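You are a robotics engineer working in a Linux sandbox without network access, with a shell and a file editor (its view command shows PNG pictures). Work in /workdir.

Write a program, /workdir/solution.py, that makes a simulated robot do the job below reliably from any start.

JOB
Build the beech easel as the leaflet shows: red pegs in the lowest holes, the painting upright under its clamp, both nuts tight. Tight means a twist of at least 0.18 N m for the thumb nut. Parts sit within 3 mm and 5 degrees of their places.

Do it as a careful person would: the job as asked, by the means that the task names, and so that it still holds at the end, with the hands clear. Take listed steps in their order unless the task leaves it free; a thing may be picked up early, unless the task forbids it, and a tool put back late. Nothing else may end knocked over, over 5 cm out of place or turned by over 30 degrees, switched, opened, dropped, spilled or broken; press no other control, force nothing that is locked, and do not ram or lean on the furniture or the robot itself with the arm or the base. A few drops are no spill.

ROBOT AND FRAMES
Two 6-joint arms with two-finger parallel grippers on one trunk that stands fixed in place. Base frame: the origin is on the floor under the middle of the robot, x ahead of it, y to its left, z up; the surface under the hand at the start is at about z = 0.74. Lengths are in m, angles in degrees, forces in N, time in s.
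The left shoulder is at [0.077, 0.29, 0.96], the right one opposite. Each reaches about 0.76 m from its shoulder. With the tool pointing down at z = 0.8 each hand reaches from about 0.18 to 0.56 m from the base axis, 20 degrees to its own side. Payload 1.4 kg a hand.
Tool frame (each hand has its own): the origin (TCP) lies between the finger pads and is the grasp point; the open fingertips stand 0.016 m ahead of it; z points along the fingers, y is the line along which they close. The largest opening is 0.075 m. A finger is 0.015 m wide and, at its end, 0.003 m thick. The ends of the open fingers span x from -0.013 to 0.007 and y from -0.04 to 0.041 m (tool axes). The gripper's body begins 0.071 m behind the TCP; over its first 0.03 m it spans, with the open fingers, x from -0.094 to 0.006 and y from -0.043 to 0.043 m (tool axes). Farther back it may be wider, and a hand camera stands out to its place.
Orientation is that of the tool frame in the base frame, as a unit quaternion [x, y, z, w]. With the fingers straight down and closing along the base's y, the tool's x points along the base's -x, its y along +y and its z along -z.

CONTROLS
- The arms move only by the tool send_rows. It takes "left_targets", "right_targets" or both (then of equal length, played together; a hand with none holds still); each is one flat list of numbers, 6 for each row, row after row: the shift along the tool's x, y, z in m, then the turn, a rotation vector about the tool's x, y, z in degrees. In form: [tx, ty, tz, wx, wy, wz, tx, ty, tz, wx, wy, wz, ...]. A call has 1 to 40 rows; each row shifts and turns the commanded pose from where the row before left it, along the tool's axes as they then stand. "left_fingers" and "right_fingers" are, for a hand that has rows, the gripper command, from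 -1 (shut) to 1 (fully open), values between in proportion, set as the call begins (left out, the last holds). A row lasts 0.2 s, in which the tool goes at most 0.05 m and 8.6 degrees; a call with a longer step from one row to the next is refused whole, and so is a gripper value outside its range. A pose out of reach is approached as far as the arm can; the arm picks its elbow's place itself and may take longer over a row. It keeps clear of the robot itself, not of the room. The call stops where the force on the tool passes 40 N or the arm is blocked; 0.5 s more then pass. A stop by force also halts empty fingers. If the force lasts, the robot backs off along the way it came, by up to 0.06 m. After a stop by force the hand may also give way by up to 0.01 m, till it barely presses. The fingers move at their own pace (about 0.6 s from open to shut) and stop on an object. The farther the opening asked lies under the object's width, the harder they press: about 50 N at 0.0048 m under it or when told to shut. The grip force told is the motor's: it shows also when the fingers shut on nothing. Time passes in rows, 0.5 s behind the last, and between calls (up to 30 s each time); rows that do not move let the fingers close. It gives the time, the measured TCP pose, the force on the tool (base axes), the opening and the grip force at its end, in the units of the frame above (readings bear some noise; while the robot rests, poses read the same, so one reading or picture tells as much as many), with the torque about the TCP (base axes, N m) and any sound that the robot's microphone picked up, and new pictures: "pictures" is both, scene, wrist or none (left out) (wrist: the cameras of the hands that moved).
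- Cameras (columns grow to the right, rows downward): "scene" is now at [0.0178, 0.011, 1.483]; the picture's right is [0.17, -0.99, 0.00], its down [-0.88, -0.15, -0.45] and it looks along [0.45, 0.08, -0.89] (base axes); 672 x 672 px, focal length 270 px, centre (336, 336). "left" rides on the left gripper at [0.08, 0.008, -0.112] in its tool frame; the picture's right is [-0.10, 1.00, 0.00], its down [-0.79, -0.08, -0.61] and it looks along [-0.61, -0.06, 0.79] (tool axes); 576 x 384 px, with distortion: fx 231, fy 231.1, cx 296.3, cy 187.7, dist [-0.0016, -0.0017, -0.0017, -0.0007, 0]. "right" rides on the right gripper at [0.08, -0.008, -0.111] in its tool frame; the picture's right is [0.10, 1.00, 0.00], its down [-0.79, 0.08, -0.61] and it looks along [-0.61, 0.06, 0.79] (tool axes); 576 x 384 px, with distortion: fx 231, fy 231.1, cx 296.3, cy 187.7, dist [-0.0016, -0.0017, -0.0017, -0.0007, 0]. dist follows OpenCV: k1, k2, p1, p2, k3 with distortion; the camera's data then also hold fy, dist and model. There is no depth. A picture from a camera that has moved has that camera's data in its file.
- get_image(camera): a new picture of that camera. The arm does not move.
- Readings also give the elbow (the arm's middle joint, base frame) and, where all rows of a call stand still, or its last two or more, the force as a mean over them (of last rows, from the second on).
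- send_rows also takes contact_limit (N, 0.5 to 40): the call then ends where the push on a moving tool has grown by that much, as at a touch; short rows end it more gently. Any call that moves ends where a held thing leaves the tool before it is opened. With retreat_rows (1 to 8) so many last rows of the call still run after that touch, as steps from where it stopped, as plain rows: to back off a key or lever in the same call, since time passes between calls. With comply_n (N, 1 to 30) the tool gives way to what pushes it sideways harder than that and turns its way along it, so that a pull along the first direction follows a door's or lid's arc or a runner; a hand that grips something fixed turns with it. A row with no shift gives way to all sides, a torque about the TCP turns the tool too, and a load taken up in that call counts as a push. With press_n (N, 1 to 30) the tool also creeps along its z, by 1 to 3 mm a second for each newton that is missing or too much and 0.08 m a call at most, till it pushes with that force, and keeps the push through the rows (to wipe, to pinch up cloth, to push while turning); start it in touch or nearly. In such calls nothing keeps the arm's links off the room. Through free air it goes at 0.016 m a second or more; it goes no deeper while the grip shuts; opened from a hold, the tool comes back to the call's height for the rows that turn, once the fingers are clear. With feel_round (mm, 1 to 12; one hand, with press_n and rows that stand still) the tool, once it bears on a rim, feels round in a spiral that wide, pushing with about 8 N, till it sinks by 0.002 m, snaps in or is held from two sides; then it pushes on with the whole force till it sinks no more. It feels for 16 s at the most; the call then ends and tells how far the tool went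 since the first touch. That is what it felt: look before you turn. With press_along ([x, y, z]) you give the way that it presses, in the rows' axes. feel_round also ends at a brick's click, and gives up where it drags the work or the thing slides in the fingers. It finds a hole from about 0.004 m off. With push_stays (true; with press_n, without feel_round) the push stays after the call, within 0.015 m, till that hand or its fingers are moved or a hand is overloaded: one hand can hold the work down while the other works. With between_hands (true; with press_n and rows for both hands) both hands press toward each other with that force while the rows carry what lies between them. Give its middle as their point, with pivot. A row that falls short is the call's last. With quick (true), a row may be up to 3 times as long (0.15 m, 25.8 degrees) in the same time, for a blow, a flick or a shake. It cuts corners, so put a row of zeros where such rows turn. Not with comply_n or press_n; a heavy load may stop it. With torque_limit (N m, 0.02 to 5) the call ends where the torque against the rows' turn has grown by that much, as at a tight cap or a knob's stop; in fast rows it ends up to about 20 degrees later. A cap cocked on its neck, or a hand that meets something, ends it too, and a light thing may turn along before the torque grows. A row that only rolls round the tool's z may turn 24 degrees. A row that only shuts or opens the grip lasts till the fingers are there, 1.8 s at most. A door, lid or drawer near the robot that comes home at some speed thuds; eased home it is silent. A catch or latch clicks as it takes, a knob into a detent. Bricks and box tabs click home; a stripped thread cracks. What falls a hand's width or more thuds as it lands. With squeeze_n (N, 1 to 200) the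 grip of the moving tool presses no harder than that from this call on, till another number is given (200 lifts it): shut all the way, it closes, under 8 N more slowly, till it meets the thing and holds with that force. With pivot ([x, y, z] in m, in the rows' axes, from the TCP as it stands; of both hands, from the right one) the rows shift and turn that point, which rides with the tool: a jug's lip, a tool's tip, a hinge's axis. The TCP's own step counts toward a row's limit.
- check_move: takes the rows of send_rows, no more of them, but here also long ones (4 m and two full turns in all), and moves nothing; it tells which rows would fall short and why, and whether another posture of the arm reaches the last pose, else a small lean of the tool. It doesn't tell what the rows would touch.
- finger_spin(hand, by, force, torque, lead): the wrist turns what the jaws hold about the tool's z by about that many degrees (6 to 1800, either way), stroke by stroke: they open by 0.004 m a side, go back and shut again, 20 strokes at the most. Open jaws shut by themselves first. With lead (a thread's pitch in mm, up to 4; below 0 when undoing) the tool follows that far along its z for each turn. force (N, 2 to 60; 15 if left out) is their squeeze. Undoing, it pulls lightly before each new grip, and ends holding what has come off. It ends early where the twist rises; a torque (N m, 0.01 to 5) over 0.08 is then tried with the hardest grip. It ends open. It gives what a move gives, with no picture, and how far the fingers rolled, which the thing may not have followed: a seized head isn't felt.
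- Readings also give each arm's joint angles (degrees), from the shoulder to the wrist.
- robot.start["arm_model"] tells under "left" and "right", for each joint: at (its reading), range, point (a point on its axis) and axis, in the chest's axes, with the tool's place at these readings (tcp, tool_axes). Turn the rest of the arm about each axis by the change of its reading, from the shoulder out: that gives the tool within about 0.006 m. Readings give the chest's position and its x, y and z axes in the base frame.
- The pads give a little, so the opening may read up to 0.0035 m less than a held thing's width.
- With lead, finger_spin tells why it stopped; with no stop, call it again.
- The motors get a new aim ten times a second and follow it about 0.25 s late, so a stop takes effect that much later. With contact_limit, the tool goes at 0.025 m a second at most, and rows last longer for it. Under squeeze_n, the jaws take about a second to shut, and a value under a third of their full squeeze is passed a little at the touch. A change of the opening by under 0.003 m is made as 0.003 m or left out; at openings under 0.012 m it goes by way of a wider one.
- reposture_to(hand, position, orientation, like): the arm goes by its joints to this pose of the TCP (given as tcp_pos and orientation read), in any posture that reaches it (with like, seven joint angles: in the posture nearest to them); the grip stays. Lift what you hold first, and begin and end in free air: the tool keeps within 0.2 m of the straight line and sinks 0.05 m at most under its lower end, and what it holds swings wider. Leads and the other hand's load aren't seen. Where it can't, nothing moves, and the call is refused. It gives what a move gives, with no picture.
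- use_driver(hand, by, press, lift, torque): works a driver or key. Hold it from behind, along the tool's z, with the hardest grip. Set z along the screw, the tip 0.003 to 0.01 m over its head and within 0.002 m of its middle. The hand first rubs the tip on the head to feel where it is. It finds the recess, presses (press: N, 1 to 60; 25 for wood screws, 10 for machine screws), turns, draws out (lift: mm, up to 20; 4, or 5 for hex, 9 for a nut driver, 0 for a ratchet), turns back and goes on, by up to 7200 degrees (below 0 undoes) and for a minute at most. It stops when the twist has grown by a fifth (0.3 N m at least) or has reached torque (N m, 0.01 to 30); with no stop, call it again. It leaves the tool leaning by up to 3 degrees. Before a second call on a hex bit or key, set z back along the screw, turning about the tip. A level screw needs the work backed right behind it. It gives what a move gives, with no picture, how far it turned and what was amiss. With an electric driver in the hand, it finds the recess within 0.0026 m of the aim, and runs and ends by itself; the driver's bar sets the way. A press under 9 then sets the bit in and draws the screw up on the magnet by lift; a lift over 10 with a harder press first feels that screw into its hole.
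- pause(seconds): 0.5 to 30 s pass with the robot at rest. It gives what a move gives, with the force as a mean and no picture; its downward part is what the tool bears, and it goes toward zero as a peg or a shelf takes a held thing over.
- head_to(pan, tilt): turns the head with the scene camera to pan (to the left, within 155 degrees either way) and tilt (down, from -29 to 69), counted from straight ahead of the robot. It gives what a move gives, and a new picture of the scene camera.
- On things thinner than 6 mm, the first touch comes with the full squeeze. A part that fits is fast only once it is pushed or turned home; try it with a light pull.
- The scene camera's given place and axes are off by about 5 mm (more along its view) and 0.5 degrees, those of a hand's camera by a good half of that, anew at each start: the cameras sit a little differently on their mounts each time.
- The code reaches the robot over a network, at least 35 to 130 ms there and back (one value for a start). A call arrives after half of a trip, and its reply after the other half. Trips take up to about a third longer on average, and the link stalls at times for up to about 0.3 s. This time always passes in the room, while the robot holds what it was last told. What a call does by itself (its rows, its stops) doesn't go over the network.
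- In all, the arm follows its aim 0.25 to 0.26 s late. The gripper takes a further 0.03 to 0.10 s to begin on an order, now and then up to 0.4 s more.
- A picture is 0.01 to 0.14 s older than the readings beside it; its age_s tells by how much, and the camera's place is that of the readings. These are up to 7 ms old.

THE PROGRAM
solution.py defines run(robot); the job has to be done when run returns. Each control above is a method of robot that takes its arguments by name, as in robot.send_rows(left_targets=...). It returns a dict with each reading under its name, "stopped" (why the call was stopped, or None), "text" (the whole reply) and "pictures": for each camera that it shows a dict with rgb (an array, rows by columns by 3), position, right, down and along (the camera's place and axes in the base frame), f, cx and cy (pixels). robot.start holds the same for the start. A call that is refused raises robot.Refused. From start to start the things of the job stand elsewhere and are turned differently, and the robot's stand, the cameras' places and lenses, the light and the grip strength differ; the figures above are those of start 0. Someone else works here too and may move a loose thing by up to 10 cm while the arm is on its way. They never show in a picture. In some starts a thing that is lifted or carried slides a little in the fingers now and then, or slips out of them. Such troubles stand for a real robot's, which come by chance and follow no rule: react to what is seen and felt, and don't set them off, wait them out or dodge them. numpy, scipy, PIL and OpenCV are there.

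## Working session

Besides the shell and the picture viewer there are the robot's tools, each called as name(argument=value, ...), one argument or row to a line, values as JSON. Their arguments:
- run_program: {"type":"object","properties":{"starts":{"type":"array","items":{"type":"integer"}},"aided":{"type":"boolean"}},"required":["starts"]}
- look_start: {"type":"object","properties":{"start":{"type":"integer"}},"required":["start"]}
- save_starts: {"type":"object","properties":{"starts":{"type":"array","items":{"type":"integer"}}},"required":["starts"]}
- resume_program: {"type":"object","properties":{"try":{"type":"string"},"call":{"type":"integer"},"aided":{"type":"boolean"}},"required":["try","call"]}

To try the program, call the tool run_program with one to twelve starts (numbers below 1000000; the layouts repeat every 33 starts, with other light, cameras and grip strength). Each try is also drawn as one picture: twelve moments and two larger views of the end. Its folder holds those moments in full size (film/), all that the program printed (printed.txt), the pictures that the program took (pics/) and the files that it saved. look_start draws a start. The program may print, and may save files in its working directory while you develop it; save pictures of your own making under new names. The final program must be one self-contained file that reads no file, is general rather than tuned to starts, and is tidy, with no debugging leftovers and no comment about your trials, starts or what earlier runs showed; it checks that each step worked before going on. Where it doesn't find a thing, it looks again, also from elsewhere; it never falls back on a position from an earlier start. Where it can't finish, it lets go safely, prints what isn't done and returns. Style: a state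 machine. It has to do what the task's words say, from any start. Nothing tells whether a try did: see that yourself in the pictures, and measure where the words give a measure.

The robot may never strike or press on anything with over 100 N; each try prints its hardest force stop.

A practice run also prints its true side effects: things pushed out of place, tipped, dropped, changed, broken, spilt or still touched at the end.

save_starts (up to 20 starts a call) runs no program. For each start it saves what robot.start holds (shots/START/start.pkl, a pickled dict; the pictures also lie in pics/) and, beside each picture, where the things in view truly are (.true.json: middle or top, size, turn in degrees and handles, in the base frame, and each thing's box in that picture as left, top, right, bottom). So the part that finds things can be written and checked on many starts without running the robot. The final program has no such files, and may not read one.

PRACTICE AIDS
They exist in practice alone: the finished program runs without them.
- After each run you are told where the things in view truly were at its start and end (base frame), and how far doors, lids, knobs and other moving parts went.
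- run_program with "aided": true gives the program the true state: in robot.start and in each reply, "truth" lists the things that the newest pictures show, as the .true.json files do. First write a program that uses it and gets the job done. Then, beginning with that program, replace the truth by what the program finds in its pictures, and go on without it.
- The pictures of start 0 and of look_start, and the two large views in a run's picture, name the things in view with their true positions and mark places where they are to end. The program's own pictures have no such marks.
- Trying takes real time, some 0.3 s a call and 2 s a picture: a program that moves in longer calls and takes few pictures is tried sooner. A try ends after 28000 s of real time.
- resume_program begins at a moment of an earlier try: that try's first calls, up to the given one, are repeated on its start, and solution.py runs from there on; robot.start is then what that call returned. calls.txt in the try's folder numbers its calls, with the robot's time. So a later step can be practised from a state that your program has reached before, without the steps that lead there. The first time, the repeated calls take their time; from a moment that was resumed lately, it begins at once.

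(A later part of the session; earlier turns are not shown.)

```bash
cd /workdir/dev; cat builder.py
```

```text
# ---------------------------------------------------------------- the job, as a state machine

class Builder:
    """Each state is a method that does one step and gives the next state."""
    MOST_STEPS, MOST_TROUBLES, POKES = 900, 16, 4

    def __init__(self, robot):
        self.world = World(robot.start)
        self.arms, self.planner, self.finder = Arms(robot, self.world), Planner(self.world), Finder(self.world)
        self.start, self.move, self.state, self.troubles = robot.start, None, self.survey, 0
        self.route, self.engaged, self.repeats, self.replans, self.flaws = [], False, 0, 0, []
        self.pokes_left = {}

    def run(self):
        for count in itertools.count():
            if count == self.MOST_STEPS:
                self.state = self.give_up
            self.step()
            if self.state is None:
                return

    def step(self):
        try:
            self.state = self.state()
        except Exception as trouble:
            print(f'Trouble: {trouble}.')
            self.troubles += 1
            self.state = self.recover if self.troubles < self.MOST_TROUBLES else self.give_up

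    # -------- helpers

    def look(self, reply, camera):
        """Learns from the picture in a reply, and notes the loose parts that are not where they were."""
        picture = Picture(reply['pictures'][camera])
        support = self.world.look(picture, camera)
        doubtful = [part for part, share in support.items() if self.world.free(part) and share < 0.4]
        if doubtful:
            self.finder.check(picture, camera, doubtful)
        return picture

    def watch(self, reply):
        """Learns from the working hand's picture in a reply, and from one of the hand that looks on."""
        other = OTHER[self.move.hand]
        self.look(reply, self.move.hand)
        if self.move.watched:
            self.look(self.arms.robot.get_image(camera=other), other)

    def scan(self, reply, camera):
        """Looks, and tries to find the lost parts in the same picture."""
        picture = self.look(reply, camera)
        if camera == 'scene':
            self.finder.check(picture, camera, [part for part in self.planner.loose() if not part.shy], strict=True)
        while self.finder.lost() and self.finder.find(picture, camera):
            self.world.look(picture, camera)
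        return picture

    def overview(self):
        for hand in HANDS:
            self.park(hand)
        reply = self.arms.call('head_to', pan=0, tilt=58)
        self.world.aim_head(Picture(reply['pictures']['scene']))
        return self.scan(reply, 'scene')

    def space(self, hand, opening=None):
        world, held = self.world, self.world.held(hand)
        load = carried(held.local(), part_balls(held.kind)) if held else None
        other, its = whole_arm(OTHER[hand], world.tools[OTHER[hand]].angles()), world.held(OTHER[hand])
        obstacles = self.planner.obstacles().add_part(its.kind, its.pose()) if its else self.planner.obstacles()
        return Space(hand, world.opening[hand] if opening is None else opening, obstacles, load, other)

    def park(self, hand):
        if np.abs(self.world.tools[hand].angles() - parked(hand)).max() > 8:
            self.arms.travel(hand, self.space(hand), parked(hand))

    def back_off(self, hand):
        """Takes a hand that is close to something a little way toward more room, backward if that will do."""
        space, tool = self.space(hand), self.world.tools[hand]
        ways = unit(np.array([-tool.pose()[:3, 2] * back + aside for back in (1, 0) for aside in (UP, X, -X, Y, -Y)]) + 1e-6)
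        poses = at(np.vstack([-tool.pose()[:3, 2], ways])[:, None] * np.array([[0.01], [0.02], [0.03]])) @ tool.pose()
        q = ik(hand, poses)
        good = np.nonzero((joint_margin(q - tool.offset()) > 0.7).all(1))[0]
        if len(good) and space.clearance(tool.angles()[None])[0] < 0.012:
            room = np.minimum(space.clearance(q[good].reshape(-1, 6)), 0.025).reshape(-1, 3).sum(1) + 0.01 * (good == 0)
            self.arms.glide(hand, poses[good[room.argmax()], -1], stride=0.01)

    def first_free(self, hand, poses, openings):
        """The joint angles of the first of some poses that is within reach and has room for the fingers, or else of the last."""
        q = ik(hand, np.array(poses))
        good = joint_margin(q - self.world.tools[hand].offset()) > 2
        for opening in openings:
            if good.any():
                good[good] = self.space(hand, opening).clearance(q[good]) > 0.012
        return q[good.argmax() if good.any() else -1]

    def reach(self, hand, pose, stand_off):
        """Travels to the first of some steps back from a pose that is free and within reach."""
        goal = self.first_free(hand, [back(pose) for back in stand_off] + [pose], [self.world.opening[hand]])
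        return self.arms.travel(hand, self.space(hand), goal, pictures='wrist')

    def set_fingers(self, hand, opening):
        """Opens or shuts an empty hand, after taking it to where its fingers catch on nothing."""
        tool, before = self.world.tools[hand], self.world.opening[hand]
        if abs(opening - before) < 0.003:
            return
        aways = [shift(z=up) @ tool.pose() @ shift(z=-back) for back, up in (
            (0, 0), (0.025, 0), (0.015, 0.02), (0, 0.035), (0.05, 0), (0.04, 0.04), (0, 0.07), (0.06, 0.08))]
        goal = self.first_free(hand, aways + [fk(hand, parked(hand))], steps(before, opening, 0.012))
        if np.abs(goal - tool.angles()).max() > 0.5:
            self.arms.travel(hand, self.space(hand), goal)
        self.arms.grip(hand, opening)
        if self.world.opening[hand] > opening + 0.006:
            self.arms.grip(hand, before)
            raise Trouble(f'something is between the {hand} fingers')

    # -------- states

    def survey(self):
        for hand in HANDS:
            self.world.fit(Picture(self.start['pictures'][hand]), hand, [self.world.tools[hand]]).accept()
            self.arms.rebase(hand)
        self.start = None
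        self.finder.map_table(self.overview())
        return self.search if self.finder.lost() else self.settle_site

    def settle_site(self):
        if self.finder.lost() or not self.planner.choose_site():
            raise Trouble('there is no place within reach to build the easel')
        return self.choose

    def search(self):
        """Looks for the lost parts from the head, then from the hands, nearest to where they were last first."""
        if self.planner.site is not None:
            self.overview()
        views = [(hand, q) for hand in HANDS for q in lookouts(hand)]
        while self.finder.lost() and views:
            last = self.finder.lost()[0].nominal[:3, 3] * [1, 1, 0]
            hand, q = views.pop(int(np.argmin([norm(fk(*view)[:3, 3] - last) for view in views])))
            self.park(OTHER[hand])
            if self.space(hand).clearance(q[None])[0] > 0.02:
                self.scan(self.arms.travel(hand, self.space(hand), q, pictures='wrist'), hand)
        if self.finder.lost():
            for part in self.finder.lost():
                part.upset = True
            raise Trouble(f'the {self.finder.lost()[0].kind.name} is not to be seen')
        if self.planner.site is None:
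            self.finder.map_table(self.overview())
            return self.settle_site
        return self.choose

    def choose(self):
        if any(self.pokes_left.values()):
            return self.tend
        kind = next((kind for kind in KINDS.values() if self.planner.open_seats(kind)), None)
        if kind is None:
            return self.finish
        if self.finder.lost():
            return self.search
        self.move, self.route = self.planner.haul() or self.planner.next_move(kind), []
        if self.move is None:
            raise Trouble(f'no way to take the {kind.name}')
        self.park(OTHER[self.move.hand])
        return self.approach

    def approach(self):
        """Brings the open hand over the part; plans anew if the part is not as expected."""
        move, hand, part = self.move, self.move.hand, self.move.part
        planned = self.grip_pose()
        self.set_fingers(hand, self.opening(0))
        reply = self.reach(hand, planned @ shift(z=-move.grasp.overlap - 0.012),
                           [lambda T: shift(z=0.04) @ T @ shift(z=-0.01), lambda T: shift(z=0.02) @ T])
        for close in (False, True):
            if close:
                reply = self.arms.glide(hand, self.grip_pose() @ shift(z=-move.grasp.overlap - 0.012), pictures='wrist')
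            picture = self.look(reply, hand)
            if part.upset and part.kind.round:
                self.finder.review(picture, hand, part)
            elif part.loose():
                self.finder.check(picture, hand, [part], strict=not close and self.replans < 2)
            if self.finder.lost():
                self.scan(reply, hand)
            distance, angle = gap(self.grip_pose(), planned)
            if not part.found or distance > 0.03 or angle > 8:
                self.replans += 1
                if self.replans % 5 == 0:
                    raise Trouble(f'the {part.kind.name} is not where it seems to be')
                return self.choose
        if self.finder.lost() and self.replans < 2:
            self.replans += 1
            return self.search
        move.origin, self.replans = part.pose() @ move.swing, 0
        return self.rake if move.raked else self.take

    def opening(self, which):
        """The opening for taking (0) or leaving (1) the part."""
        return float(min(self.move.grasp.width + self.move.slack[which], FULL_OPENING))

    def grip_pose(self):
        return self.move.part.pose() @ self.move.swing @ self.move.grasp.poses

    def empty(self):
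        return self.world.opening[self.move.hand] < self.move.grasp.width - 0.005

    def close_on(self, slack):
        """Puts the fingers round the part and shuts them; tells whether they got there."""
        move, hand, part = self.move, self.move.hand, self.move.part
        tool, grip = self.world.tools[hand], self.grip_pose()
        before = grip @ shift(z=-move.grasp.overlap - 0.005)
        if slack < 0.02:
            self.arms.settle(hand, before, within(grip, (4, slack / MM / 10, 4), 3), tries=3)
        self.arms.glide(hand, before, grip @ shift(z=-0.003), stride=0.008)
        self.arms.settle(hand, grip, within(grip, (1.5, 1.5, 1.0), 1.5))
        error = twist(grip, tool.pose()) * [1, 0, 1, 0, 1, 0]
        if norm(error[:3]) > 0.006:
            self.arms.glide(hand, tool.pose() @ shift(z=-0.015), learn=False)
            self.arms.learned[hand][:] = 0
            return False
        self.arms.grip(hand, 0.0, squeeze_n=part.kind.squeeze)
        if self.empty() or self.world.opening[hand] > move.grasp.width + 0.002:
            if not part.sure:
                part.lose()
            raise Trouble(f'the {part.kind.name} is not rightly between the fingers')
        doubt = spread((1.2, part.kind.give, 1.2), (2.2 * part.kind.give, 2.0, 1.5 * part.kind.give))
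        part.fix(tool, inv(move.grasp.poses @ twisted(error)), doubt, np.zeros(3))
        part.seat = None
        return True

    def take(self):
        move, hand, part = self.move, self.move.hand, self.move.part
        if not self.close_on(move.slack[0]):
            move.misses += 1
            part.stir(part.play())
            if move.misses > 1:
                raise Trouble(f'the fingers do not get round the {part.kind.name}')
            return self.approach
        if move.hauled:
            self.count_seated()
            return self.drag
        self.look(self.arms.glide(hand, shift(z=Planner.LIFT) @ self.world.tools[hand].pose(), pictures='wrist'), hand)
        return self.lay if move.seat is None or part is self.world.sill else self.offer

    def rake(self):
        """Lays the shut fingers over the part and draws it along the table."""
        move, hand, part = self.move, self.move.hand, self.move.part
        over, pull = self.grip_pose(), at(move.target[:3, 3] - move.origin[:3, 3])
        self.arms.glide(hand, shift(z=0.004) @ over, stride=0.008)
        self.arms.settle(hand, over, within(SAME, 2, 3), tries=2)
        low = shift(z=-0.006) @ over
        way = ik(hand, np.vstack([line(over, low, 0.002), line(low, pull @ low, 0.004)]))
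        press = self.arms.beyond(hand, way[0], -2.5 * UP)
        self.arms.follow(hand, way + press * np.minimum(np.arange(len(way)) / 4, 1)[:, None], learn=False)
        self.arms.glide(hand, shift(z=0.03) @ pull @ over)
        part.lay(move.target, on_table(10, 10))
        part.found, part.moves = False, part.moves + 1
        return self.search

    def target(self, move=None):
        move = move or self.move
        return move.target if move.seat is None else self.planner.easel() @ move.target

    def holding_at(self, pose):
        """The tool's pose that puts the held part at a pose."""
        return pose @ inv(self.move.part.local())

    def count_seated(self, doubt=1.0):
        """Takes the part to be in its place, within so many times its play."""
        move, kind = self.move, self.move.part.kind
        move.part.fix(self.world.sill, move.target, doubt * kind.play, apply(move.target, kind.mouth))
        move.part.seat = move.seat

    def lay(self):
        move, hand, part = self.move, self.move.hand, self.move.part
        self.look(self.reach(hand, self.holding_at(shift(z=0.02) @ self.target()), [lambda T: shift(z=0.015) @ T]), hand)
        self.arms.glide(hand, *[self.holding_at(shift(z=z) @ self.target()) for z in (0.01, -0.002)], stride=0.006, learn=False)
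        T = part.pose()
        level = at(T[:3, 3] * [1, 1, 0]) @ rz(heading((T @ inv(self.target()))[:3, 0])) @ at(self.target()[:3, 3] * [-1, -1, 0]) @ self.target()
        if move.seat is None:
            part.lay(level, on_table(1.5, 1.5))
            part.moves += 1
        else:
            part.lay(level @ inv(move.target), on_table(1.5, 1.5))
            part.seat = move.seat
        return self.release

    def socket(self):
        """The easel's frame, shifted as the parts that are to take the held one, or its next corner, stand."""
        move, easel, kind = self.move, self.planner.easel(), self.move.part.kind
        points = apply(kind.seats[move.seat], kind.mouths - kind.way_in * kind.entry * (len(self.route) > 0))
        if self.route and self.route[0].alone:
            points = points[points[:, 0] * self.route[0].corner[0] > 0]
        takers, shifts = [part for part in self.world.parts if part.kind.name == kind.taker], []
        for point in points if takers else ():
            taker = min(takers, key=lambda part: abs(part.nominal[0, 3] - point[0]))
            shifts.append(apply(taker.pose() @ inv(taker.nominal), point) - apply(easel, point))
        return at(np.mean(shifts, 0)) @ easel if shifts else easel

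    def stance(self, easel, corner, step):
        """The tool's pose for a step of a route."""
< truncated lines 299-473 >
...sp.poses)[:3, 1])
        move.target = move.target @ rz(lag)
        heights = shift(z=(height + PITCH * np.minimum(angles, 0) / 360) * MM)
        q = ik(hand, easel @ heights @ move.target @ rz(angles) @ move.grasp.poses)
        other = whole_arm(OTHER[hand], self.world.tools[OTHER[hand]].angles())
        good = joint_margin(q - tool.offset()) > 4
        if good.any():
            good[good] = Space(hand, 0.04, self.planner.obstacles([move.part]), other=other).clearance(q[good]) > -0.002
        count = int(np.argmin(np.r_[True, good[1:], False]))
        move.target = move.target @ rz(angles[count - 1])
        return q[:count], abs(angles[count - 1])

    def nearly_down(self):
        return min(self.height(), THREAD - PITCH * self.move.turned / 360) < 0.75

    def screw(self):
        """One stroke. Near the thread's end it goes in short steps and presses, so that the easel does not turn along."""
        move, hand, late = self.move, self.move.hand, self.nearly_down()
        self.arms.grip(hand, 0.0, squeeze_n=60 if late else 12)
        if self.empty():
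            raise Trouble('the nut is not on its stud')
        way, angle = self.arc(-200, self.height(), 4 if late else 7.5)
        way, move.turned, move.strokes = np.vstack([way[:1], way[:1], way]), move.turned + angle, move.strokes + 1
        aims = np.array(self.arms.lead(hand, way)[0])
        push = np.array([self.arms.beyond(hand, q, -UP * min(k + 1, 3) / 3) for k, q in enumerate(way)])
        for rows in np.array_split(np.arange(len(way)), len(way) // 3 if late else 1):
            reply = self.arms.send(hand, aims[rows] + push[rows] * (14 + 4 * move.loaded if late else 3))
            twist_felt = reply[hand + '_wrist_torque'][2]
            move.loaded = move.loaded + 1 if twist_felt > 0.18 else 0
            self.tell(reply, late)
            if twist_felt > TIGHT or move.loaded > 3:
                return self.tight
        if move.turned > 3600 or move.strokes > 45:
            raise Trouble('the nut does not run down')
        return self.regrip

    def tell(self, reply, late):
        pass

    def regrip(self):
        """Lets go of the nut and turns the hand back for the next stroke."""
        move, hand, part = self.move, self.move.hand, self.move.part
        tool, height = self.world.tools[hand], float(np.clip(self.height(), 0, 6))
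        self.arms.relax(hand)
        part.fix(self.world.sill, shift(z=height * MM) @ move.target, spread((1.5, 1.5, 0.8), (0.5, 0.5, 0)))
        part.seat = move.seat
        self.world.jolt(NIL)
        self.arms.grip(hand, move.grasp.width + 0.013)
        self.watch(self.arms.follow(hand, self.arc(200, height, 7.5)[0], pictures='wrist'))
        seated = self.socket() @ shift(z=float(np.clip(self.height(), 0, 6)) * MM) @ move.target
        self.arms.settle(hand, seated @ move.grasp.poses, within(seated, 1.2, 1.5), tries=2)
        part.fix(tool, inv(tool.pose()) @ seated, spread((1, 0.3, 0.7), (0.5, 0.5, 0)))
        part.seat = None
        return self.screw

    def tight(self):
        move = self.move
        move.tight, move.loaded = self.height() < 1.5 and move.turned > 1400, 0
        self.world.swivel(self.point(NIL), 6)
        if not move.tight:
            return self.let_go if move.turned > 1400 else self.regrip
        self.count_seated()
        return self.release

    def withdraw(self):
        hand, kind, easel = self.move.hand, self.move.part.kind, self.socket()
        rise = kind.entry + (0.022 if kind.name == 'peg' else 0.01) - self.height() * MM
        self.arms.glide(hand, at(-easel[:3, :3] @ kind.way_in * rise) @ self.world.tools[hand].pose(), stride=0.004, learn=False)
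        if len(self.move.tried) >= min(len(routes_of(kind.name, self.move.seat)) + 5, 9):
            raise Trouble(f'the {kind.name} does not go in')
        return self.offer

    def release(self):
        move, hand = self.move, self.move.hand
        tool = self.world.tools[hand]
        self.arms.relax(hand)
        self.arms.grip(hand, self.opening(1))
        reply = self.arms.glide(hand, tool.pose() @ shift(z=-move.grasp.overlap - 0.008), stride=0.01, pictures='wrist')
        if move.tipped:
            move.part.lose()
            return self.search
        self.look(reply, hand)
        return self.choose if move.seat is None or move.part is self.world.sill else self.check

    def sighting(self):
        """The share of the part that its hand's last picture, or else one of the hand that looks on, shows in place."""
        move = self.move
        shares = [self.world.support.get(move.part)]
        if move.watched:
            self.look(self.arms.robot.get_image(camera=OTHER[move.hand]), OTHER[move.hand])
            shares.append(self.world.support.get(move.part))
        return max((share for share in shares if share is not None), default=0.3)

    def check(self):
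        """Goes on if the part that was let go sits in its place."""
        move, part, kind = self.move, self.move.part, self.move.part.kind
        seen = self.sighting() > 0.22
        if not seen and kind.entry > 0.05:
            self.count_seated(2.0)
        height, (most_high, most_astray) = self.height(), {'peg': (7, 10), 'painting': (2.2, 2.6)}.get(kind.name, (2.2, 5))
        in_place = height < most_high and self.astray() < most_astray
        if not (seen and move.tight if kind.name == 'nut' else in_place and (seen or move.retakes)):
            move.retakes += 1
            if move.retakes <= 3:
                return self.retake
            self.flaws.append(f'{kind.name} (does not sit right)')
            if height > most_high + 3:
                return self.give_up
        self.count_seated()
        part.sure = True
        poked = {'clamp': 'painting', 'head rail': 'peg', 'nut': 'peg'}.get(kind.name)
        self.pokes_left.update({other: self.POKES for other in self.world.parts if other.kind.name == poked})
        if kind.name == 'peg' and height > 2.2:
            self.pokes_left[part] = self.POKES
        return self.choose

    def retake(self):
        """Takes hold again of a part that is in its seat but not in its place."""
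        move, kind = self.move, self.move.part.kind
        move.swing = SAME
        if not self.close_on(move.slack[1]):
            return self.release
        self.watch(self.arms.robot.get_image(camera=move.hand))
        self.route, self.repeats = [], 0
        out = self.height() > routes_of(kind.name, move.seat)[0][-1].below or self.astray() > 5
        if kind.name == 'nut' and (self.entered() or not out):
            return self.regrip
        if out:
            return self.withdraw
        return self.slide if kind.entry > 0.05 or move.retakes == 1 and kind.name != 'painting' else self.withdraw

    def recheck(self):
        """Looks whether a part that has left the fingers at its seat has stayed there."""
        move, part = self.move, self.move.part
        part.fix(self.world.sill, move.target, spread(1.5, 1.5), apply(move.target, part.kind.mouth))
        part.found, part.seat = True, move.seat
        self.look(self.arms.robot.get_image(camera=move.hand), move.hand)
        if self.sighting() > 0.5:
            return self.check
        part.lose()
        self.move = None
        return self.search

    def poking(self, back):
        """The tool's pose with the fingertips so far (mm) before the place of the poked part's front."""
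        return self.socket() @ shift(y=-back * MM) @ self.move.target @ self.move.grasp.poses

    def forward(self):
        """How far the poked part's front stands before its place (mm)."""
        return max(-self.offset(self.socket(), self.move.part.kind.front)[1], 0)

    def tend(self):
        """Work on the easel makes the pegs creep out and the painting lean. This brings the shut fingers before one."""
        part = next(part for part, left in self.pokes_left.items() if left)
        self.pokes_left[part] -= 1
        self.move, self.route = self.planner.poke(part), []
        if self.move is None:
            return self.choose
        hand = self.move.hand
        self.park(OTHER[hand])
        part.stir(spread((0, 4, 0), 0))
        self.set_fingers(hand, 0.0)
        self.look(self.reach(hand, self.poking(25), [lambda T: T @ shift(z=-0.02)]), hand)
        self.arms.rebase(hand)
        stubborn = self.pokes_left[part] < self.POKES - 1 or self.forward() > 3.5
        return self.brace if part.kind.name == 'peg' and stubborn else self.poke

    def brace(self):
        """Presses the sill down with the free hand, as the easel slides more easily than a peg that is far out."""
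        move, hand, other = self.move, self.move.hand, OTHER[self.move.hand]
        busy = np.vstack([whole_arm(hand, q) for q in (self.world.tools[hand].angles(), ik(hand, self.poking(0)))])
        press = self.planner.brace(other, move.target[0, 3], busy[np.isfinite(busy).all(1)])
        if press is not None:
            self.set_fingers(other, 0.0)
            self.look(self.reach(other, self.planner.easel() @ shift(z=0.03) @ press, []), other)
            self.look(self.arms.glide(other, self.planner.easel() @ shift(z=0.01) @ press, stride=0.005, pictures='wrist'), other)
            pose, move.braced = self.planner.easel() @ press, True
            self.arms.glide(other, pose, stride=0.003, learn=False)
            self.arms.lean(other, pose, apply(pose, FINGER_Z[0] * MM * UP), -8 * UP)
            self.world.jolt(NIL)
        return self.poke

    def unbrace(self):
        other = OTHER[self.move.hand]
        if self.move.braced:
            self.move.braced = False
            self.arms.relax(other)
            self.arms.glide(other, shift(z=0.03) @ self.world.tools[other].pose(), stride=0.008, learn=False)

    def poke(self):
        """Pushes a part home; how far the fingertips got tells whether it is."""
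        move, hand, part = self.move, self.move.hand, self.move.part
        tool, tip, peg = self.world.tools[hand], FINGER_Z[0] * MM * UP, part.kind.name == 'peg'
        self.look(self.arms.glide(hand, self.poking(max(self.forward() + 5, 14)), stride=0.004, swing=1.5, pictures='wrist'), hand)
        before, easel = self.poking(self.forward() + 5), self.socket()
        self.arms.settle(hand, before, within(easel, (1, 1.5, 0.7), 2), apply(before, tip), tries=4 if peg else 1)
        self.note_poke()
        self.arms.glide(hand, self.poking(0), stride=0.0015, learn=False)
        push = easel[:3, :3] @ [0, 1, 0.2 * peg] * (6.0 if move.braced else 2.2 if peg else 1.2)
        reply = self.arms.lean(hand, self.poking(0), apply(tool.pose(), tip), push, pictures='wrist')
        part.fix(self.world.sill, move.target, part.kind.play + spread((0, 3, 0), 0))
        self.world.jolt(NIL)
        self.look(reply, hand)
        short = (apply(self.poking(0), tip) - apply(tool.pose(), tip)) @ easel[:3, 1] / MM
        self.note_poke()
        part.fix(self.world.sill, shift(y=-np.clip(short, 0, 18) * MM) @ move.target, part.kind.play + spread((0, 1, 0), 0))
        self.arms.relax(hand)
        self.look(self.arms.glide(hand, self.poking(25), stride=0.004, pictures='wrist'), hand)
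        if -3.5 < short < (0.7 if peg and not move.braced else 2.4) and (self.forward() < 3 or not peg):
            part.fix(self.world.sill, move.target, part.kind.play)
            del self.pokes_left[part]
        self.unbrace()
        return self.choose

    def note_poke(self):
        pass

    def entered(self):
        """Whether the held part is so far into its seat that it would stay there."""
        move = self.move
        if not move.tried or not self.world.sill.found:
            return False
        deep = self.height() < move.part.kind.entry / MM - 4
        return deep and (self.astray() < 5 or move.retakes > 0) or move.turned > 360 and self.astray() < 8

    def recover(self):
        """Frees the hand after trouble: a part that is still held is laid on the table."""
        move = self.move
        if move is None:
            return self.search
        hand, part = move.hand, move.part
        with contextlib.suppress(Trouble):
            self.unbrace()
            self.park(OTHER[hand])
        move.watched = False
        self.arms.rebase(hand)
        if self.world.held(hand) and not self.empty():
            return self.let_go if self.entered() else self.put_down
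        if self.world.held(hand):
            part.lose()
        elif part.seat is None and part.found:
            self.planner.failed.append((hand, self.grip_pose()))
        if gap(self.world.tools[hand].pose(), self.grip_pose())[0] < 0.06 and move.grasp.width:
            self.arms.grip(hand, np.clip(self.world.opening[hand] + 0.008, *sorted(map(self.opening, (0, 1)))))
        self.move = None
        self.back_off(hand)
        if part.seat is not None and not part.sure and part is not self.world.sill:
            self.move = move
            self.look(self.arms.robot.get_image(camera=hand), hand)
            return self.check
        if part.found or not move.tried or gap(self.world.tools[hand].pose(), self.target(move) @ move.grasp.poses)[0] > 0.07:
            return self.search
        self.move = move
        return self.recheck

    def put_down(self):
        move, hand = self.move, self.move.hand
        if move.tried:
            back, move.tried = -self.planner.easel()[:3, :3] @ move.part.kind.way_in, []
            self.look(self.arms.glide(hand, at(0.015 * back) @ self.world.tools[hand].pose(), stride=0.004, pictures='wrist'), hand)
        if move.seat is None:
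            move.shunned.append(move.target)
        place = self.planner.put_down(move)
        if place is None:
            raise Trouble(f'there is no place to put the {move.part.kind.name} down')
        move.target, move.seat, move.slack, move.tipped = place, None, (move.slack[0], Planner.SLACKS[1]), False
        return self.lay

    def finish(self):
        self.overview()
        return self.report

    def give_up(self):
        """Sets down what is held as well as can be, and takes the hands away."""
        with contextlib.suppress(Trouble):
            state = self.recover() if any(map(self.world.held, HANDS)) else None
            while state in (self.put_down, self.lay, self.let_go, self.release):
                state = state()
        for hand in HANDS:
            with contextlib.suppress(Trouble):
                if self.world.held(hand):
                    self.world.held(hand).lose()
                    self.arms.grip(hand, FULL_OPENING)
                self.park(hand)
        return self.report

    def report(self):
        undone = [part.kind.name for part in self.world.parts if part.seat is None] + self.flaws
        undone += [f'{part.kind.name} (may not be pushed home)' for part in self.pokes_left]
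        print(f'Not done: {", ".join(undone)}.' if undone else 'Done: the easel is built.')


def run(robot):
    Builder(robot).run()
```

```bash
cd /workdir/dev; sed -n 296,478p builder.py
```

```text
    def stance(self, easel, corner, step):
        """The tool's pose for a step of a route."""
        return self.holding_at(easel @ displacement(self.move.part.kind.seats[self.move.seat], corner, step) @ self.move.target)

    def point(self, corner):
        """Where a corner of the held part is."""
        move = self.move
        return apply(move.part.pose() @ inv(move.target) @ move.part.kind.seats[move.seat], corner * MM)

    def offset(self, easel, corner):
        """How far a corner of the held part is from its place (mm)."""
        return apply(inv(easel @ self.move.part.kind.seats[self.move.seat]), self.point(corner)) / MM - corner

    def height(self, corner=None):
        """How far the held part, or a corner of it, still has to go in (mm)."""
        kind = self.move.part.kind
        return np.max(-self.offset(self.socket(), kind.mouths / MM if corner is None else corner) @ kind.way_in)

    def astray(self):
        """How far the held part is beside its way in (mm)."""
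        kind = self.move.part.kind
        return norm(self.offset(self.socket(), kind.mouth / MM) * (1 - np.abs(kind.way_in)))

    def reach_step(self, easel, corner, step):
        hand, way, wall = self.move.hand, np.abs(self.move.part.kind.way_in), np.abs(step.wall)
        tolerance = within(easel, 0.35 + 0.5 * way, 2) if step.fine else within(easel, 0.9 - 0.3 * way + 0.5 * wall, (2, 2, 0.7))
        pose, now, above = self.stance(easel, corner, step), self.world.tools[hand].pose(), (self.offset(easel, corner) - step.offset)[2] * MM
        if step.dip:
            self.arms.dip(hand, self.point(corner), above)
        elif step.press:
            way = ik(hand, np.vstack([line(now, shift(z=-above) @ now, 0.0015), line(shift(z=-above) @ now, pose, 0.0015)]))
            self.arms.wipe(hand, way, self.point(corner), step.press, easel[:3, :3] @ step.wall,
                           lambda: easel[:3, :3] @ (self.offset(easel, corner) - step.offset) * MM)
        else:
            self.arms.settle(hand, pose, tolerance, self.point(corner), step.tries)
        self.note(easel, corner, step)

    def note(self, easel, corner, step):
        pass

    def offer(self):
        """Chooses a route that the arm can follow and brings the part to its beginning."""
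        move, hand, kind = self.move, self.move.hand, self.move.part.kind
        tool, easel, routes, feasible = self.world.tools[hand], self.planner.easel(), routes_of(kind.name, move.seat), {}
        space = Space(hand, self.world.opening[hand], self.planner.obstacles())
        for k, route in enumerate(routes):
            poses = np.array([self.stance(easel, stage.corner, step) for stage in route for step in stage.steps])
            q, lever = ik(hand, poses), norm(self.point(route[0].corner) - tool.pose()[:3, 3])
            if joint_margin(q - tool.offset()).min() > -1:
                cost = reach_cost(hand, poses, tool.offset()) + room_cost(space.clearance(q).min() + 0.003)
                feasible[k] = min(cost, 50) + 3 * move.tried.count(k) + lever / 0.004 + 0.1 * k
        if not feasible:
            raise Trouble(f'the {hand} arm cannot bring the {kind.name} to its seat')
        move.tried.append(min(feasible, key=feasible.get))
        self.route, self.engaged, self.repeats = list(routes[move.tried[-1]]), False, 0
        droop = 0.4 * norm(move.part.middle() - tool.pose()[:3, 3])
        back = [at(-easel[:3, :3] @ kind.way_in * distance) for distance in (0.025 + droop, 0.025, 0.012, 0.004)]
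        if len(move.tried) > 1:
            return self.look_on if len(move.tried) % 2 else self.align
        if kind.name == 'painting':
            back = [at(easel[:3, :3] @ [0, -0.022, 0.02])] + back
        first = self.stance(easel, self.route[0].corner, self.route[0].steps[0])
        self.look(self.reach(hand, first, [lambda T, step=step: step @ T for step in back]), hand)
        return self.look_on

    def look_on(self):
        """Brings the free hand's camera to where it sees the joint from a second side."""
        move, hand, other, kind = self.move, self.move.hand, OTHER[self.move.hand], self.move.part.kind
        easel, seated = self.planner.easel(), self.holding_at(self.target())
        poses = [self.stance(easel, stage.corner, step) for route in routes_of(kind.name, move.seat)[:4]
                 for stage in route for step in stage.steps]
        poses += [self.world.tools[hand].pose(), seated, seated @ shift(z=-0.04), at(-easel[:3, :3] @ kind.way_in * kind.entry / 2) @ seated]
        if kind.name == 'nut':
            poses += list(about(self.target()[:3, 3], rz(np.arange(-200, 60, 20))) @ seated)
        busy = np.vstack([whole_arm(hand, q) for q in ik(hand, np.array(poses)) if np.isfinite(q).all()])
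        busy = busy[np.unique(np.round(busy / 0.02), axis=0, return_index=True)[1]]
        backs = (0.003, 0.012, 0.02) if kind.name == 'peg' else (0.003,)
        points = np.vstack([apply(easel @ kind.seats[move.seat], kind.mouths - kind.way_in * (kind.entry + back)) for back in backs]
                           + [self.point(kind.mouths / MM + 3 * kind.way_in)])
        goal = self.planner.vantage(other, points, busy, easel[:3, 0] * (kind.name == 'painting'))
        if goal is not None:
            self.look(self.arms.travel(other, self.space(other), goal, pictures='wrist'), other)
            move.watched = True
        return self.align

    def align(self):
        hand, kind, stage = self.move.hand, self.move.part.kind, self.route[0]
        if not self.world.sill.found:
            raise Trouble('the sill is not where it was laid')
        self.arms.rebase(hand)
        easel = self.socket()
        above = at(-easel[:3, :3] @ kind.way_in * (0 if self.engaged else 0.004)) @ self.stance(easel, stage.corner, stage.steps[0])
        self.watch(self.arms.glide(hand, above, stride=0.004, swing=1.5, pictures='wrist'))
        return self.insert

    def insert(self):
        hand, stage, start = self.move.hand, self.route[0], self.socket()
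        easel, learned = start, self.arms.learned[hand].copy()
        for step in stage.steps:
            self.reach_step(easel, stage.corner, step)
            if step.fine:
                self.watch(self.arms.robot.get_image(camera=hand))
                start = easel = self.socket()
                self.reach_step(easel, stage.corner, step)
            beyond = np.clip(self.offset(easel, stage.corner) * step.wall - 0.5, -1.5, 8)
            easel = easel @ at(beyond * step.wall * MM)
        self.arms.learned[hand] = learned
        self.world.jolt(easel[:3, 3] - start[:3, 3])
        self.watch(self.arms.grip(hand, 0.0, squeeze_n=self.move.part.kind.squeeze, pictures='wrist'))
        self.note(self.socket(), stage.corner, None)
        if self.height(stage.corner if stage.alone else None) < stage.below and (stage is not self.route[-1] or self.astray() < 6):
            self.route, self.engaged, self.repeats = self.route[1:], True, 0
            return self.align if self.route else self.screw if self.move.part.kind.name == 'nut' else self.slide
        self.repeats += 1
        return self.align if self.engaged and self.repeats < 3 else self.withdraw

    def slide(self):
        """Takes a part down the uprights a short stretch at a time, and eases it back where it binds."""
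        hand, kind, before = self.move.hand, self.move.part.kind, self.height()
        if before < 22:
            return self.seat
        easel, mouth = self.socket(), kind.mouth / MM
        stretch = 12 if kind.entry / MM - before < 45 or before < 45 or self.repeats else 22
        here, goal = [Step(-kind.way_in * height) for height in (before + 3 * (self.repeats > 0), before - stretch)]
        self.reach_step(easel, mouth, here)
        reply = self.arms.glide(hand, self.stance(easel, mouth, goal), stride=0.004, learn=False, pictures='wrist')
        self.world.jolt(NIL)
        self.watch(reply)
        self.note(self.socket(), mouth, None)
        self.repeats = 0 if self.height() < before - 0.5 * stretch else self.repeats + 1
        return self.slide if self.repeats < 6 else self.let_go

    def seat(self):
        """Takes the entered part the rest of the way."""
        move, hand, part = self.move, self.move.hand, self.move.part
        mouth = part.kind.mouth / MM
        for push in (1.0, 2.5, 4.0):
            easel = self.socket()
            reply = self.arms.lean(hand, self.stance(easel, mouth, HOME.get(part.kind.name, Step(NIL))), self.point(mouth),
                                   easel[:3, :3] @ part.kind.way_in * push, pictures='wrist')
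            self.world.jolt(NIL)
            self.watch(reply)
            self.note(self.socket(), mouth, None)
            if self.height() < 1.8:
                self.count_seated()
                return self.drag if part.kind.name == 'dipper rail' else self.release
            if part.kind.name == 'peg' and self.height() > (12.5 if push == 4 else 17):
                return self.withdraw
        return self.let_go

    def drag(self):
        """Takes the base by its rail back to its site, if the fitting of its parts has pushed it off."""
        hand, sill = self.move.hand, self.world.sill
        tool = self.world.tools[hand]
        self.arms.relax(hand)
        for _ in range(2):
            home, held = self.planner.way_home(hand), inv(tool.pose()) @ sill.pose()
            if home is not None:
                reply = self.arms.glide(hand, home, stride=0.004, swing=1.5, learn=False, pictures='wrist')
                T = tool.pose() @ held
                sill.fix(None, shift(*T[:2, 3], TABLE_Z) @ rz(heading(T[:3, 0])), on_table(3, 2))
                self.watch(reply)
        return self.release

    def let_go(self):
        """Leaves a part that has entered but is not home to find its own way."""
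        move, part, sill = self.move, self.move.part, self.world.sill
        sinks = np.abs(part.kind.way_in) * min(self.height(), 6)
        part.fix(sill, inv(sill.pose()) @ part.pose(), spread(1.5 + sinks, 1.5))
        part.seat = move.seat
        return self.release

    def arc(self, turn, height, stride):
        """Joint angles that take the hand round the stud by up to so much, as far as there is room."""
        move, hand, easel = self.move, self.move.hand, self.socket()
        tool, angles = self.world.tools[hand], steps(0, turn, stride)
        lag = heading((inv(easel) @ tool.pose())[:3, 1]) - heading((move.target @ move.grasp.poses)[:3, 1])
        move.target = move.target @ rz(lag)
        heights = shift(z=(height + PITCH * np.minimum(angles, 0) / 360) * MM)
        q = ik(hand, easel @ heights @ move.target @ rz(angles) @ move.grasp.poses)
        other = whole_arm(OTHER[hand], self.world.tools[OTHER[hand]].angles())
        good = joint_margin(q - tool.offset()) > 4
```

```bash
cd /workdir/dev; cat world.py belief.py; cat /tmp/t21.py /tmp/t22.py /tmp/t12.py
```

```text
# ---------------------------------------------------------------- the world as believed

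CELL = 0.0025
MAP = np.stack(np.broadcast_arrays(np.arange(0.1, 1.0, CELL)[:, None], np.arange(-0.8, 0.8, CELL), TABLE_Z), -1)


def read_pose(reply, hand):
    return at(reply[hand + '_tcp_pos'], Rotation.from_quat(reply[hand + '_orientation']).as_matrix())


def read_angles(reply, hand):
    """The six joint readings, with their rounding evened out by the read pose."""
    q = np.array(reply[hand + '_joint angles'])[[0, 1, 3, 4, 5, 6]]
    T, J = fk(hand, q), joint_twists(hand, q)
    J = np.vstack([T[:3, :3].T @ (J[:3] + np.cross(J[3:].T, T[:3, 3]).T), T[:3, :3].T @ J[3:]])
    weight = np.repeat([3.5, 0.9], 3)
    wanted = np.r_[twist(T, read_pose(reply, hand)) * weight, np.zeros(6)]
    return q + np.degrees(np.linalg.lstsq(np.vstack([J * weight[:, None], np.eye(6)]), wanted, rcond=None)[0])


class Part(Frame):
    """One part: loose on the table, in a hand or built in, once it has been found.

    It is `upset` if it may have tumbled, `shy` if only a hand's camera made it out, `sure` once its fit has been checked.
    """

    def __init__(self, belief, kind):
        super().__init__(belief)
        self.kind, self.seat, self.moves = kind, None, 0
        self.found = self.upset = self.shy = self.sure = False

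    def lay(self, T, doubt):
        self.found, self.seat, self.sure = True, None, False
        self.fix(None, T, doubt, apply(T, self.kind.shape.middle))

    def shape(self):
        """What the part looks like now: a soft one is thinner between the fingers."""
        return isinstance(self.parent, Tool) and self.kind.squashed or self.kind.shape

    def middle(self):
        return apply(self.pose(), self.kind.shape.middle)

    def play(self):
        """How far the part may be shifted unnoticed: in the fingers, on the table or in its seat."""
        if isinstance(self.parent, Tool):
            return spread((3, self.kind.give, 3), (self.kind.give, 5, self.kind.give))
        if self.parent:
            return 1.5 * self.kind.play if self.sure else spread(1.5, 2)
        return on_table(5, 0 if self.kind.round else 3)

    def loose(self):
        return self.found and self.seat is None and self.parent is None

    def overturned(self):
        return (self.kind.spins[:, :3, :3] @ upward_axis(self.pose()) @ upward_axis(self.kind.rest)).max() < 0.9

    def lose(self):
        """Notes that the part has got away, and may have tumbled."""
        self.lay(self.pose(), on_table(20, 20))
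        self.found, self.upset = False, True


class World:
    def __init__(self, start):
        self.belief = Belief()
        self.tools = {hand: Tool(self.belief, hand, read_angles(start, hand)) for hand in HANDS}
        self.opening = {hand: start[hand + '_opening'] for hand in HANDS}
        self.cameras = {'scene': Frame(self.belief)}
        for hand in HANDS:
            mount = inv(read_pose(start, hand)) @ Picture(start['pictures'][hand]).read_pose
            self.cameras[hand] = Frame(self.belief).fix(self.tools[hand], mount, spread(2.2, 0.3))
        self.parts = [Part(self.belief, kind) for kind in KINDS.values() for _ in kind.seats]
        self.sill = self.parts[0]
        self.furniture, self.support = Obstacles(), {}
        self.table = np.minimum(0.15 - np.abs(MAP[..., 0] - 0.48), 0.45 - np.abs(MAP[..., 1]))

    def table_room(self, points):
        """How far points lie within the edges of the table's free top."""
        cells = np.clip(np.rint((points - MAP[0, 0])[..., :2] / CELL), 0, np.subtract(self.table.shape, 1)).astype(int)
        return self.table[cells[..., 0], cells[..., 1]]

    def read(self, reply):
        for hand in HANDS:
            self.tools[hand].moved(read_angles(reply, hand))
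            self.opening[hand] = reply[hand + '_opening']

    def aim_head(self, picture):
        self.cameras['scene'].fix(None, picture.read_pose, spread(5, 0.5))

    def jolt(self, drift):
        """Notes that the easel has been dragged by about so much, and that its joints may have given."""
        drift = drift * [1, 1, 0]
        self.sill.nominal, self.sill.pivot = at(drift) @ self.sill.nominal, self.sill.pivot + drift
        self.sill.stir(on_table(2, 1.2))
        for part in self.parts[1:]:
            if part.seat is not None:
                self.belief.fade(part.slots, 0.7, 0.7 * part.kind.play)

    def swivel(self, point, degrees):
        """Notes that the easel may have turned by about so much round an upright axis through a point."""
        turn = np.zeros(len(self.belief.mean))
        turn[self.sill.slots] = np.r_[np.cross(UP, self.sill.pose()[:3, 3] - point), UP] * math.radians(degrees)
        self.belief.covariance = self.belief.covariance + np.outer(turn, turn)
        self.jolt(np.zeros(3))

    def free(self, part):
        """Whether a part lies by itself, so that someone may have moved it."""
        return part.loose() or part is self.sill and part.parent is None and all(p.seat is None for p in self.parts[1:])

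    def held(self, hand):
        return next((part for part in self.parts if part.found and part.parent is self.tools[hand]), None)

    def scenery(self):
        things = [(TABLE, shift(z=TABLE_Z), None)]
        things += [(part.shape(), part.pose(), part) for part in self.parts if part.found]
        for hand, tool in self.tools.items():
            T, pad = tool.pose(), shift(y=self.opening[hand] / 2)
            things += [(FINGER, T @ pad, tool), (FINGER, T @ MIRROR @ pad, tool), (PALM, T, None)]
        return things

    def fit(self, picture, camera, chosen, loosened=()):
        """Fits the chosen frames, allowing that some (frame, times its play) have been shifted."""
        covariance = self.belief.covariance
        for frame, scale in loosened:
            frame.stir(scale * frame.play())
        fit = Fit(picture, self.cameras[camera], self.scenery, chosen)
        self.belief.covariance = covariance
        return fit

    def look(self, picture, camera):
        """Learns from a picture; gives, for each part in view, the share of its edges that were found."""
        chosen = [part for part in self.parts if part.found]
        fit, loosened = self.fit(picture, camera, chosen), []
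        if camera in HANDS and fit.total() < 0.65 * sum(fit.seen.values()):
            other = self.fit(picture, camera, chosen, [(self.tools[camera], 1)])
            if other.total() > 1.2 * fit.total() + 3:
                fit, loosened = other, [(self.tools[camera], 1)]
        eye = self.cameras[camera].pose()[:3, 3]
        edge_on = [part for part in chosen if part.kind.name == 'painting' and part.parent and abs(apply(inv(part.pose()), eye)[1]) < 0.03]
        for part, scale in itertools.product([part for part in chosen if part not in edge_on], (1, 3.5)):
            watched = scale == 1 and (part.parent and part.seat is None or part is self.sill)
            anchored = part.sure or part.loose() and part.kind.name != 'painting'
            if fit.seen[part] > 8 and fit.support[part] < (0.93 if watched else 0.5 if scale == 1 or not anchored else 0):
                other = self.fit(picture, camera, chosen, loosened + [(part, scale)])
                gain = other.total() - fit.total() - 0.5 * max(other.surprise() - fit.surprise(), 0)
                if gain > 2 + 0.04 * scale * fit.seen[part] and other.support[part] > 0.4:
                    fit, loosened = other, loosened + [(part, scale)]
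        support = {part: fit.support[part] for part in chosen if fit.seen[part] > 8}
        shown = self.held(OTHER[camera]) if camera in HANDS else None
        share = fit.support[shown] if fit.seen.get(shown, 0) > 3 else 1
        if min(support.values(), default=1) < 0.25:
            fit = self.fit(picture, camera, [part for part in chosen if support.get(part, 1) >= 0.25], loosened)
        fit.accept()
        if share < 0.35:
            fit = self.fit(picture, camera, [shown], [(shown, 1)])
            if fit.support[shown] > share + 0.22:
                fit.accept()
        self.support = support
        return support

# ---------------------------------------------------------------- what is known, and how well
# One Kalman filter holds the errors of the joint readings, the cameras' mounts and the parts' poses.

def spread(shift_mm, turn_degrees):
    return np.r_[np.ones(3) * shift_mm * MM, np.radians(np.ones(3) * turn_degrees)]


def on_table(shift_mm, turn_degrees):
    return spread((shift_mm, shift_mm, 0.05), (0.05, 0.05, turn_degrees))


class Belief:
    def __init__(self):
        self.mean, self.covariance = np.zeros(0), np.zeros((0, 0))

    def grow(self, n):
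        self.mean, self.covariance = np.pad(self.mean, (0, n)), np.pad(self.covariance, (0, n))
        return np.arange(len(self.mean) - n, len(self.mean))

    def fade(self, slots, keep, noise):
        """Keeps a share of what is known of some numbers and adds noise to them."""
        scale = np.ones(len(self.mean))
        scale[slots] = keep
        self.mean = self.mean * scale
        self.covariance = self.covariance * np.outer(scale, scale)
        self.covariance[slots, slots] += np.square(noise)

    def root(self):
        values, vectors = np.linalg.eigh(self.covariance)
        return vectors * np.sqrt(np.maximum(values, 0))


class Frame:
    """A pose within a parent frame (or in the base frame), uncertain by a twist about a pivot."""

    def __init__(self, belief):
        self.belief, self.slots = belief, belief.grow(6)
        self.parent, self.nominal, self.pivot, self.spread = None, SAME, np.zeros(3), np.zeros(6)

    def fix(self, parent, nominal, doubt, pivot=None):
        self.parent, self.nominal, self.spread = parent, nominal, doubt
        self.pivot = nominal[:3, 3] if pivot is None else pivot
        self.belief.fade(self.slots, 0, doubt)
        return self

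    def stir(self, doubt):
        self.belief.fade(self.slots, 1, doubt)

    def local(self):
        return about(self.pivot, twisted(self.belief.mean[self.slots])) @ self.nominal

    def pose(self):
        return self.parent.pose() @ self.local() if self.parent else self.local()

    def jacobian(self):
        """How each number of the state moves this frame, as twists about the base's origin."""
        J = self.parent.jacobian() if self.parent else np.zeros((6, len(self.belief.mean)))
        T = self.parent.pose() if self.parent else SAME
        axes, pivot = T[:3, :3], apply(T, self.pivot + self.belief.mean[self.slots[:3]])
        J[:, self.slots] = np.block([[axes, np.cross(pivot, axes.T).T], [np.zeros((3, 3)), axes]])
        return J


class Tool:
    """A hand's true frame: its joint readings are off by a steady part and by one that changes as it moves."""
    STEADY = np.radians([1.7, 1.8, 1.8, 1.8, 1.8, 1.8])
    CHANGING = np.radians([0.25, 0.25, 0.3, 0.35, 0.35, 0.4])

    def __init__(self, belief, hand, readings):
        self.belief, self.hand, self.readings = belief, hand, readings
        self.steady, self.changing = belief.grow(6), belief.grow(6)
        belief.fade(self.steady, 0, self.STEADY)
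        belief.fade(self.changing, 0, self.CHANGING)

    def moved(self, readings):
        keep = math.exp(-max(norm(readings - self.readings) - 0.1, 0) / 25)
        self.belief.fade(self.changing, keep, self.CHANGING * math.sqrt(1 - keep * keep))
        self.readings = readings

    def play(self):
        return 0.6 * self.STEADY

    def stir(self, doubt):
        self.belief.fade(self.steady, 1, doubt)

    def offset(self):
        return np.degrees(self.belief.mean[self.steady] + self.belief.mean[self.changing])

    def angles(self):
        return self.readings + self.offset()

    def pose(self):
        return fk(self.hand, self.angles())

    def jacobian(self):
        J = np.zeros((6, len(self.belief.mean)))
        J[:, self.steady] = J[:, self.changing] = joint_twists(self.hand, self.angles())
        return J


class Fit:
    """Moves the state so that the edges of some things fall on the edges in a picture.

    The scenery is a function that gives all things as (shape, pose, frame); the chosen frames are fitted.
    """

    def __init__(self, picture, camera, scenery, chosen):
        self.picture, self.camera, self.scenery, self.chosen = picture, camera, scenery, chosen
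        self.belief = belief = camera.belief
        prior, root = belief.mean, belief.root()
        self.step, self.information, doubt = np.zeros(len(prior)), np.eye(len(prior)), None
        for _ in range(6):
            edges, rows = self.edges(7.0 if doubt is None or doubt > 3 else 4.0)
            if len(rows) < 5:
                break
            rows = rows @ root
            now = float(np.percentile(norm(rows), 85))
            doubt = now if doubt is None else min(now, doubt)
            moved = self.improve(edges, rows, doubt, doubt / now)
            belief.mean = prior + root @ self.step
            if doubt < 1.0 and moved < 0.6:
                break
            doubt = max(doubt / 3, min(moved / 4, doubt * 0.9))
        self.mean, self.covariance = belief.mean, root @ np.linalg.solve(self.information, root.T)
        self.seen, self.support = self.judge()
        belief.mean = prior

    def edges(self, spacing):
        things = self.scenery()
        wanted = [k for k, thing in enumerate(things) if thing[2] in self.chosen]
        edges = Edges(self.picture, self.camera.pose(), [thing[:2] for thing in things], wanted, spacing)
        self.owners = [thing[2] for thing in things]
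        rows, own = np.zeros((len(edges.point), len(self.belief.mean))), self.camera.jacobian()
        for k in np.unique(edges.thing):
            its = edges.thing == k
            gain = edges.gain[its]
            rows[its] = np.c_[gain, np.cross(edges.point[its], gain)] @ (things[k][2].jacobian() - own)
        return edges, rows

    def improve(self, edges, rows, doubt, share):
        """One round: a sampled search where the doubt (pixels) is large, then weighted least squares."""
        reach, width = int(np.clip(3 * doubt + 3, 4, 48)), float(np.clip(doubt / 3, 0.9, 5.0))
        edges.search(reach)
        change = self.sample(edges, rows, reach, width, share) if doubt > 1.5 else np.zeros(len(self.step))
        _, edge, count = np.unique(edges.edge, return_inverse=True, return_counts=True)
        bias = 0.15 ** 2 + (0.12 * MM * norm(edges.gain)) ** 2
        for width in (width * 1.3, width, width, width):
            found, sure = edges.match(rows @ change, width)
            weight = sure / ((0.45 * width) ** 2 + count[edge] * (bias + (0.25 * (width - 0.9)) ** 2))
            self.information = np.eye(len(change)) + (rows.T * weight) @ rows
            change = np.linalg.solve(self.information, (rows.T * weight) @ found - self.step)
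        self.step = self.step + change
        return float(np.percentile(np.abs(rows @ change), 90))

    def sample(self, edges, rows, reach, width, share):
        values, vectors = np.linalg.eigh(rows.T @ rows / len(rows))
        modes = vectors[:, -int(np.clip((np.sqrt(np.abs(values)) * share > 0.25 * width).sum(), 1, 6)):]
        moves = (rows @ modes)[::len(rows) // 500 + 1].astype(np.float32)
        grid = np.arange(-2 * reach, 2 * reach + 1) / 2
        like = (edges.score[..., None] * np.exp(-0.5 * ((edges.place[..., None] - grid) / width) ** 2)).max(1)
        like = like[::len(rows) // 500 + 1]
        random = np.random.default_rng(0)
        mean, covariance = np.zeros(modes.shape[1]), np.eye(modes.shape[1]) * share ** 2 * 1.3
        for _ in range(4):
            tried = np.vstack([mean, random.multivariate_normal(mean, covariance, 700)]).astype(np.float32)
            index = np.clip(np.rint(2 * tried @ moves.T).astype(int) + 2 * reach, 0, 4 * reach)
            score = like[np.arange(len(like)), index].mean(1) - 0.004 * ((tried + self.step @ modes) ** 2).sum(1)
            best = tried[np.argsort(-score)[:20]]
            mean, covariance = best[0], np.atleast_2d(np.cov(best.T)) * 1.2 + 1e-9 * np.eye(len(mean))
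        return modes @ mean

    def judge(self):
        """For each chosen frame: how many edge points should show, and what share of them does."""
        edges, _ = self.edges(4.0)
        sure = edges.search(3).match(np.zeros(len(edges.point)), 1.0)[1]
        seen, support = {}, {}
        for frame in self.chosen:
            its = np.isin(edges.thing, [k for k, owner in enumerate(self.owners) if owner is frame])
            seen[frame] = float(edges.plain[its].sum())
            support[frame] = float(sure[its] @ edges.plain[its] / (seen[frame] + 1e-9))
        self.final = edges
        return seen, support

    def total(self):
        return sum(self.support[frame] * self.seen[frame] for frame in self.chosen)

    def surprise(self):
        return float(self.step @ self.step)

    def accept(self):
        self.belief.mean, self.belief.covariance = self.mean, self.covariance

import sys; sys.path.insert(0,'/workdir/dev')
from view import *
out=[]
for s in sys.argv[1:]:
    r='048_start'+s; row=[]
    for L in RUN(r)['looks']:
        if L[1]=='scene': continue
        b=thaw(L[2]); m=b.move
        if not m or m.part.kind.name!='painting' or L[1]!=m.hand or (s=='46' and L[0]>690): continue
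        w=b.world; p=m.part
        if not p.found: continue
        sup=w.look(Picture(unpack(L[3])),L[1]); e=rel_err(w,p,L[4]) if L[4] and w.sill.seat is not None else None
        row.append('%d:%.2f%s'%(L[0],sup.get(p,-1),'' if e is None else '(%.0f,%.0f,%.0f)'%tuple(e)))
    print(s,' '.join(row),flush=True)
import sys; sys.path.insert(0,'/workdir/dev')
from view import *
def shape(t):
    s=Shape('canvas').block([(-70,70,-t,t,0,100)])
    for band,low,high in (('meadow',0.2,26),('trees',26,68),('sky',68,99.8)): s.solid(corners((-69.8,69.8,-t-0.05,-t+0.1,low,high)),band)
    return s.done()
K=KINDS['painting']; res={}
for s in sys.argv[1:]:
    r='048_start'+s
    for L in RUN(r)['looks']:
        if L[1]=='scene' or not L[4]: continue
        if not 480<L[0]<740: continue
        b=thaw(L[2]); m=b.move
        if not m or m.part.kind.name!='painting' or not m.part.found: continue
        w=b.world; p=m.part; pic=Picture(unpack(L[3])); mean,cov=w.belief.mean,w.belief.covariance
        st='seated' if p.seat is not None else 'held' if p.parent else 'loose'
        if st=='held' and not m.tried: st='carried'
        for t in (8,6.75,6.25,5.75):
            K.shape=shape(t); w.belief.mean,w.belief.covariance=mean,cov
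            p.stir(spread((0,2,0),0) if st!='loose' else on_table(2,1))
            f=w.fit(pic,L[1],[q for q in w.parts if q.found]); f.accept(); e=rel_err(w,p,L[4])
            if e is not None and f.seen[p]>8: res.setdefault((st,'own' if L[1]==m.hand else 'other',t),[]).append(np.r_[f.support[p],e])
for k in sorted(res): a=np.array(res[k]); print(k,len(a),'mean',a.mean(0),'median',np.median(a,0),'sd',a.std(0))
import sys; sys.path.insert(0,'/workdir/dev')
from fake import *
def up(b):
    for p in b.world.parts: p.shy=False; p.sure=p.seat is not None and p is not b.world.sill
    if b.move: b.move.braced=False; b.move.strokes=0
    return b
r,kind,state,steps=sys.argv[1:5]
M=RUN(r)['marks']
for k in M:
    if k[1]==state:
        b=thaw(M[k])
        if b.move and b.move.part.kind.name==kind: break
print(k); b=up(b)
if len(sys.argv)>5: exec(sys.argv[5])
drive(b,r,int(steps))
```

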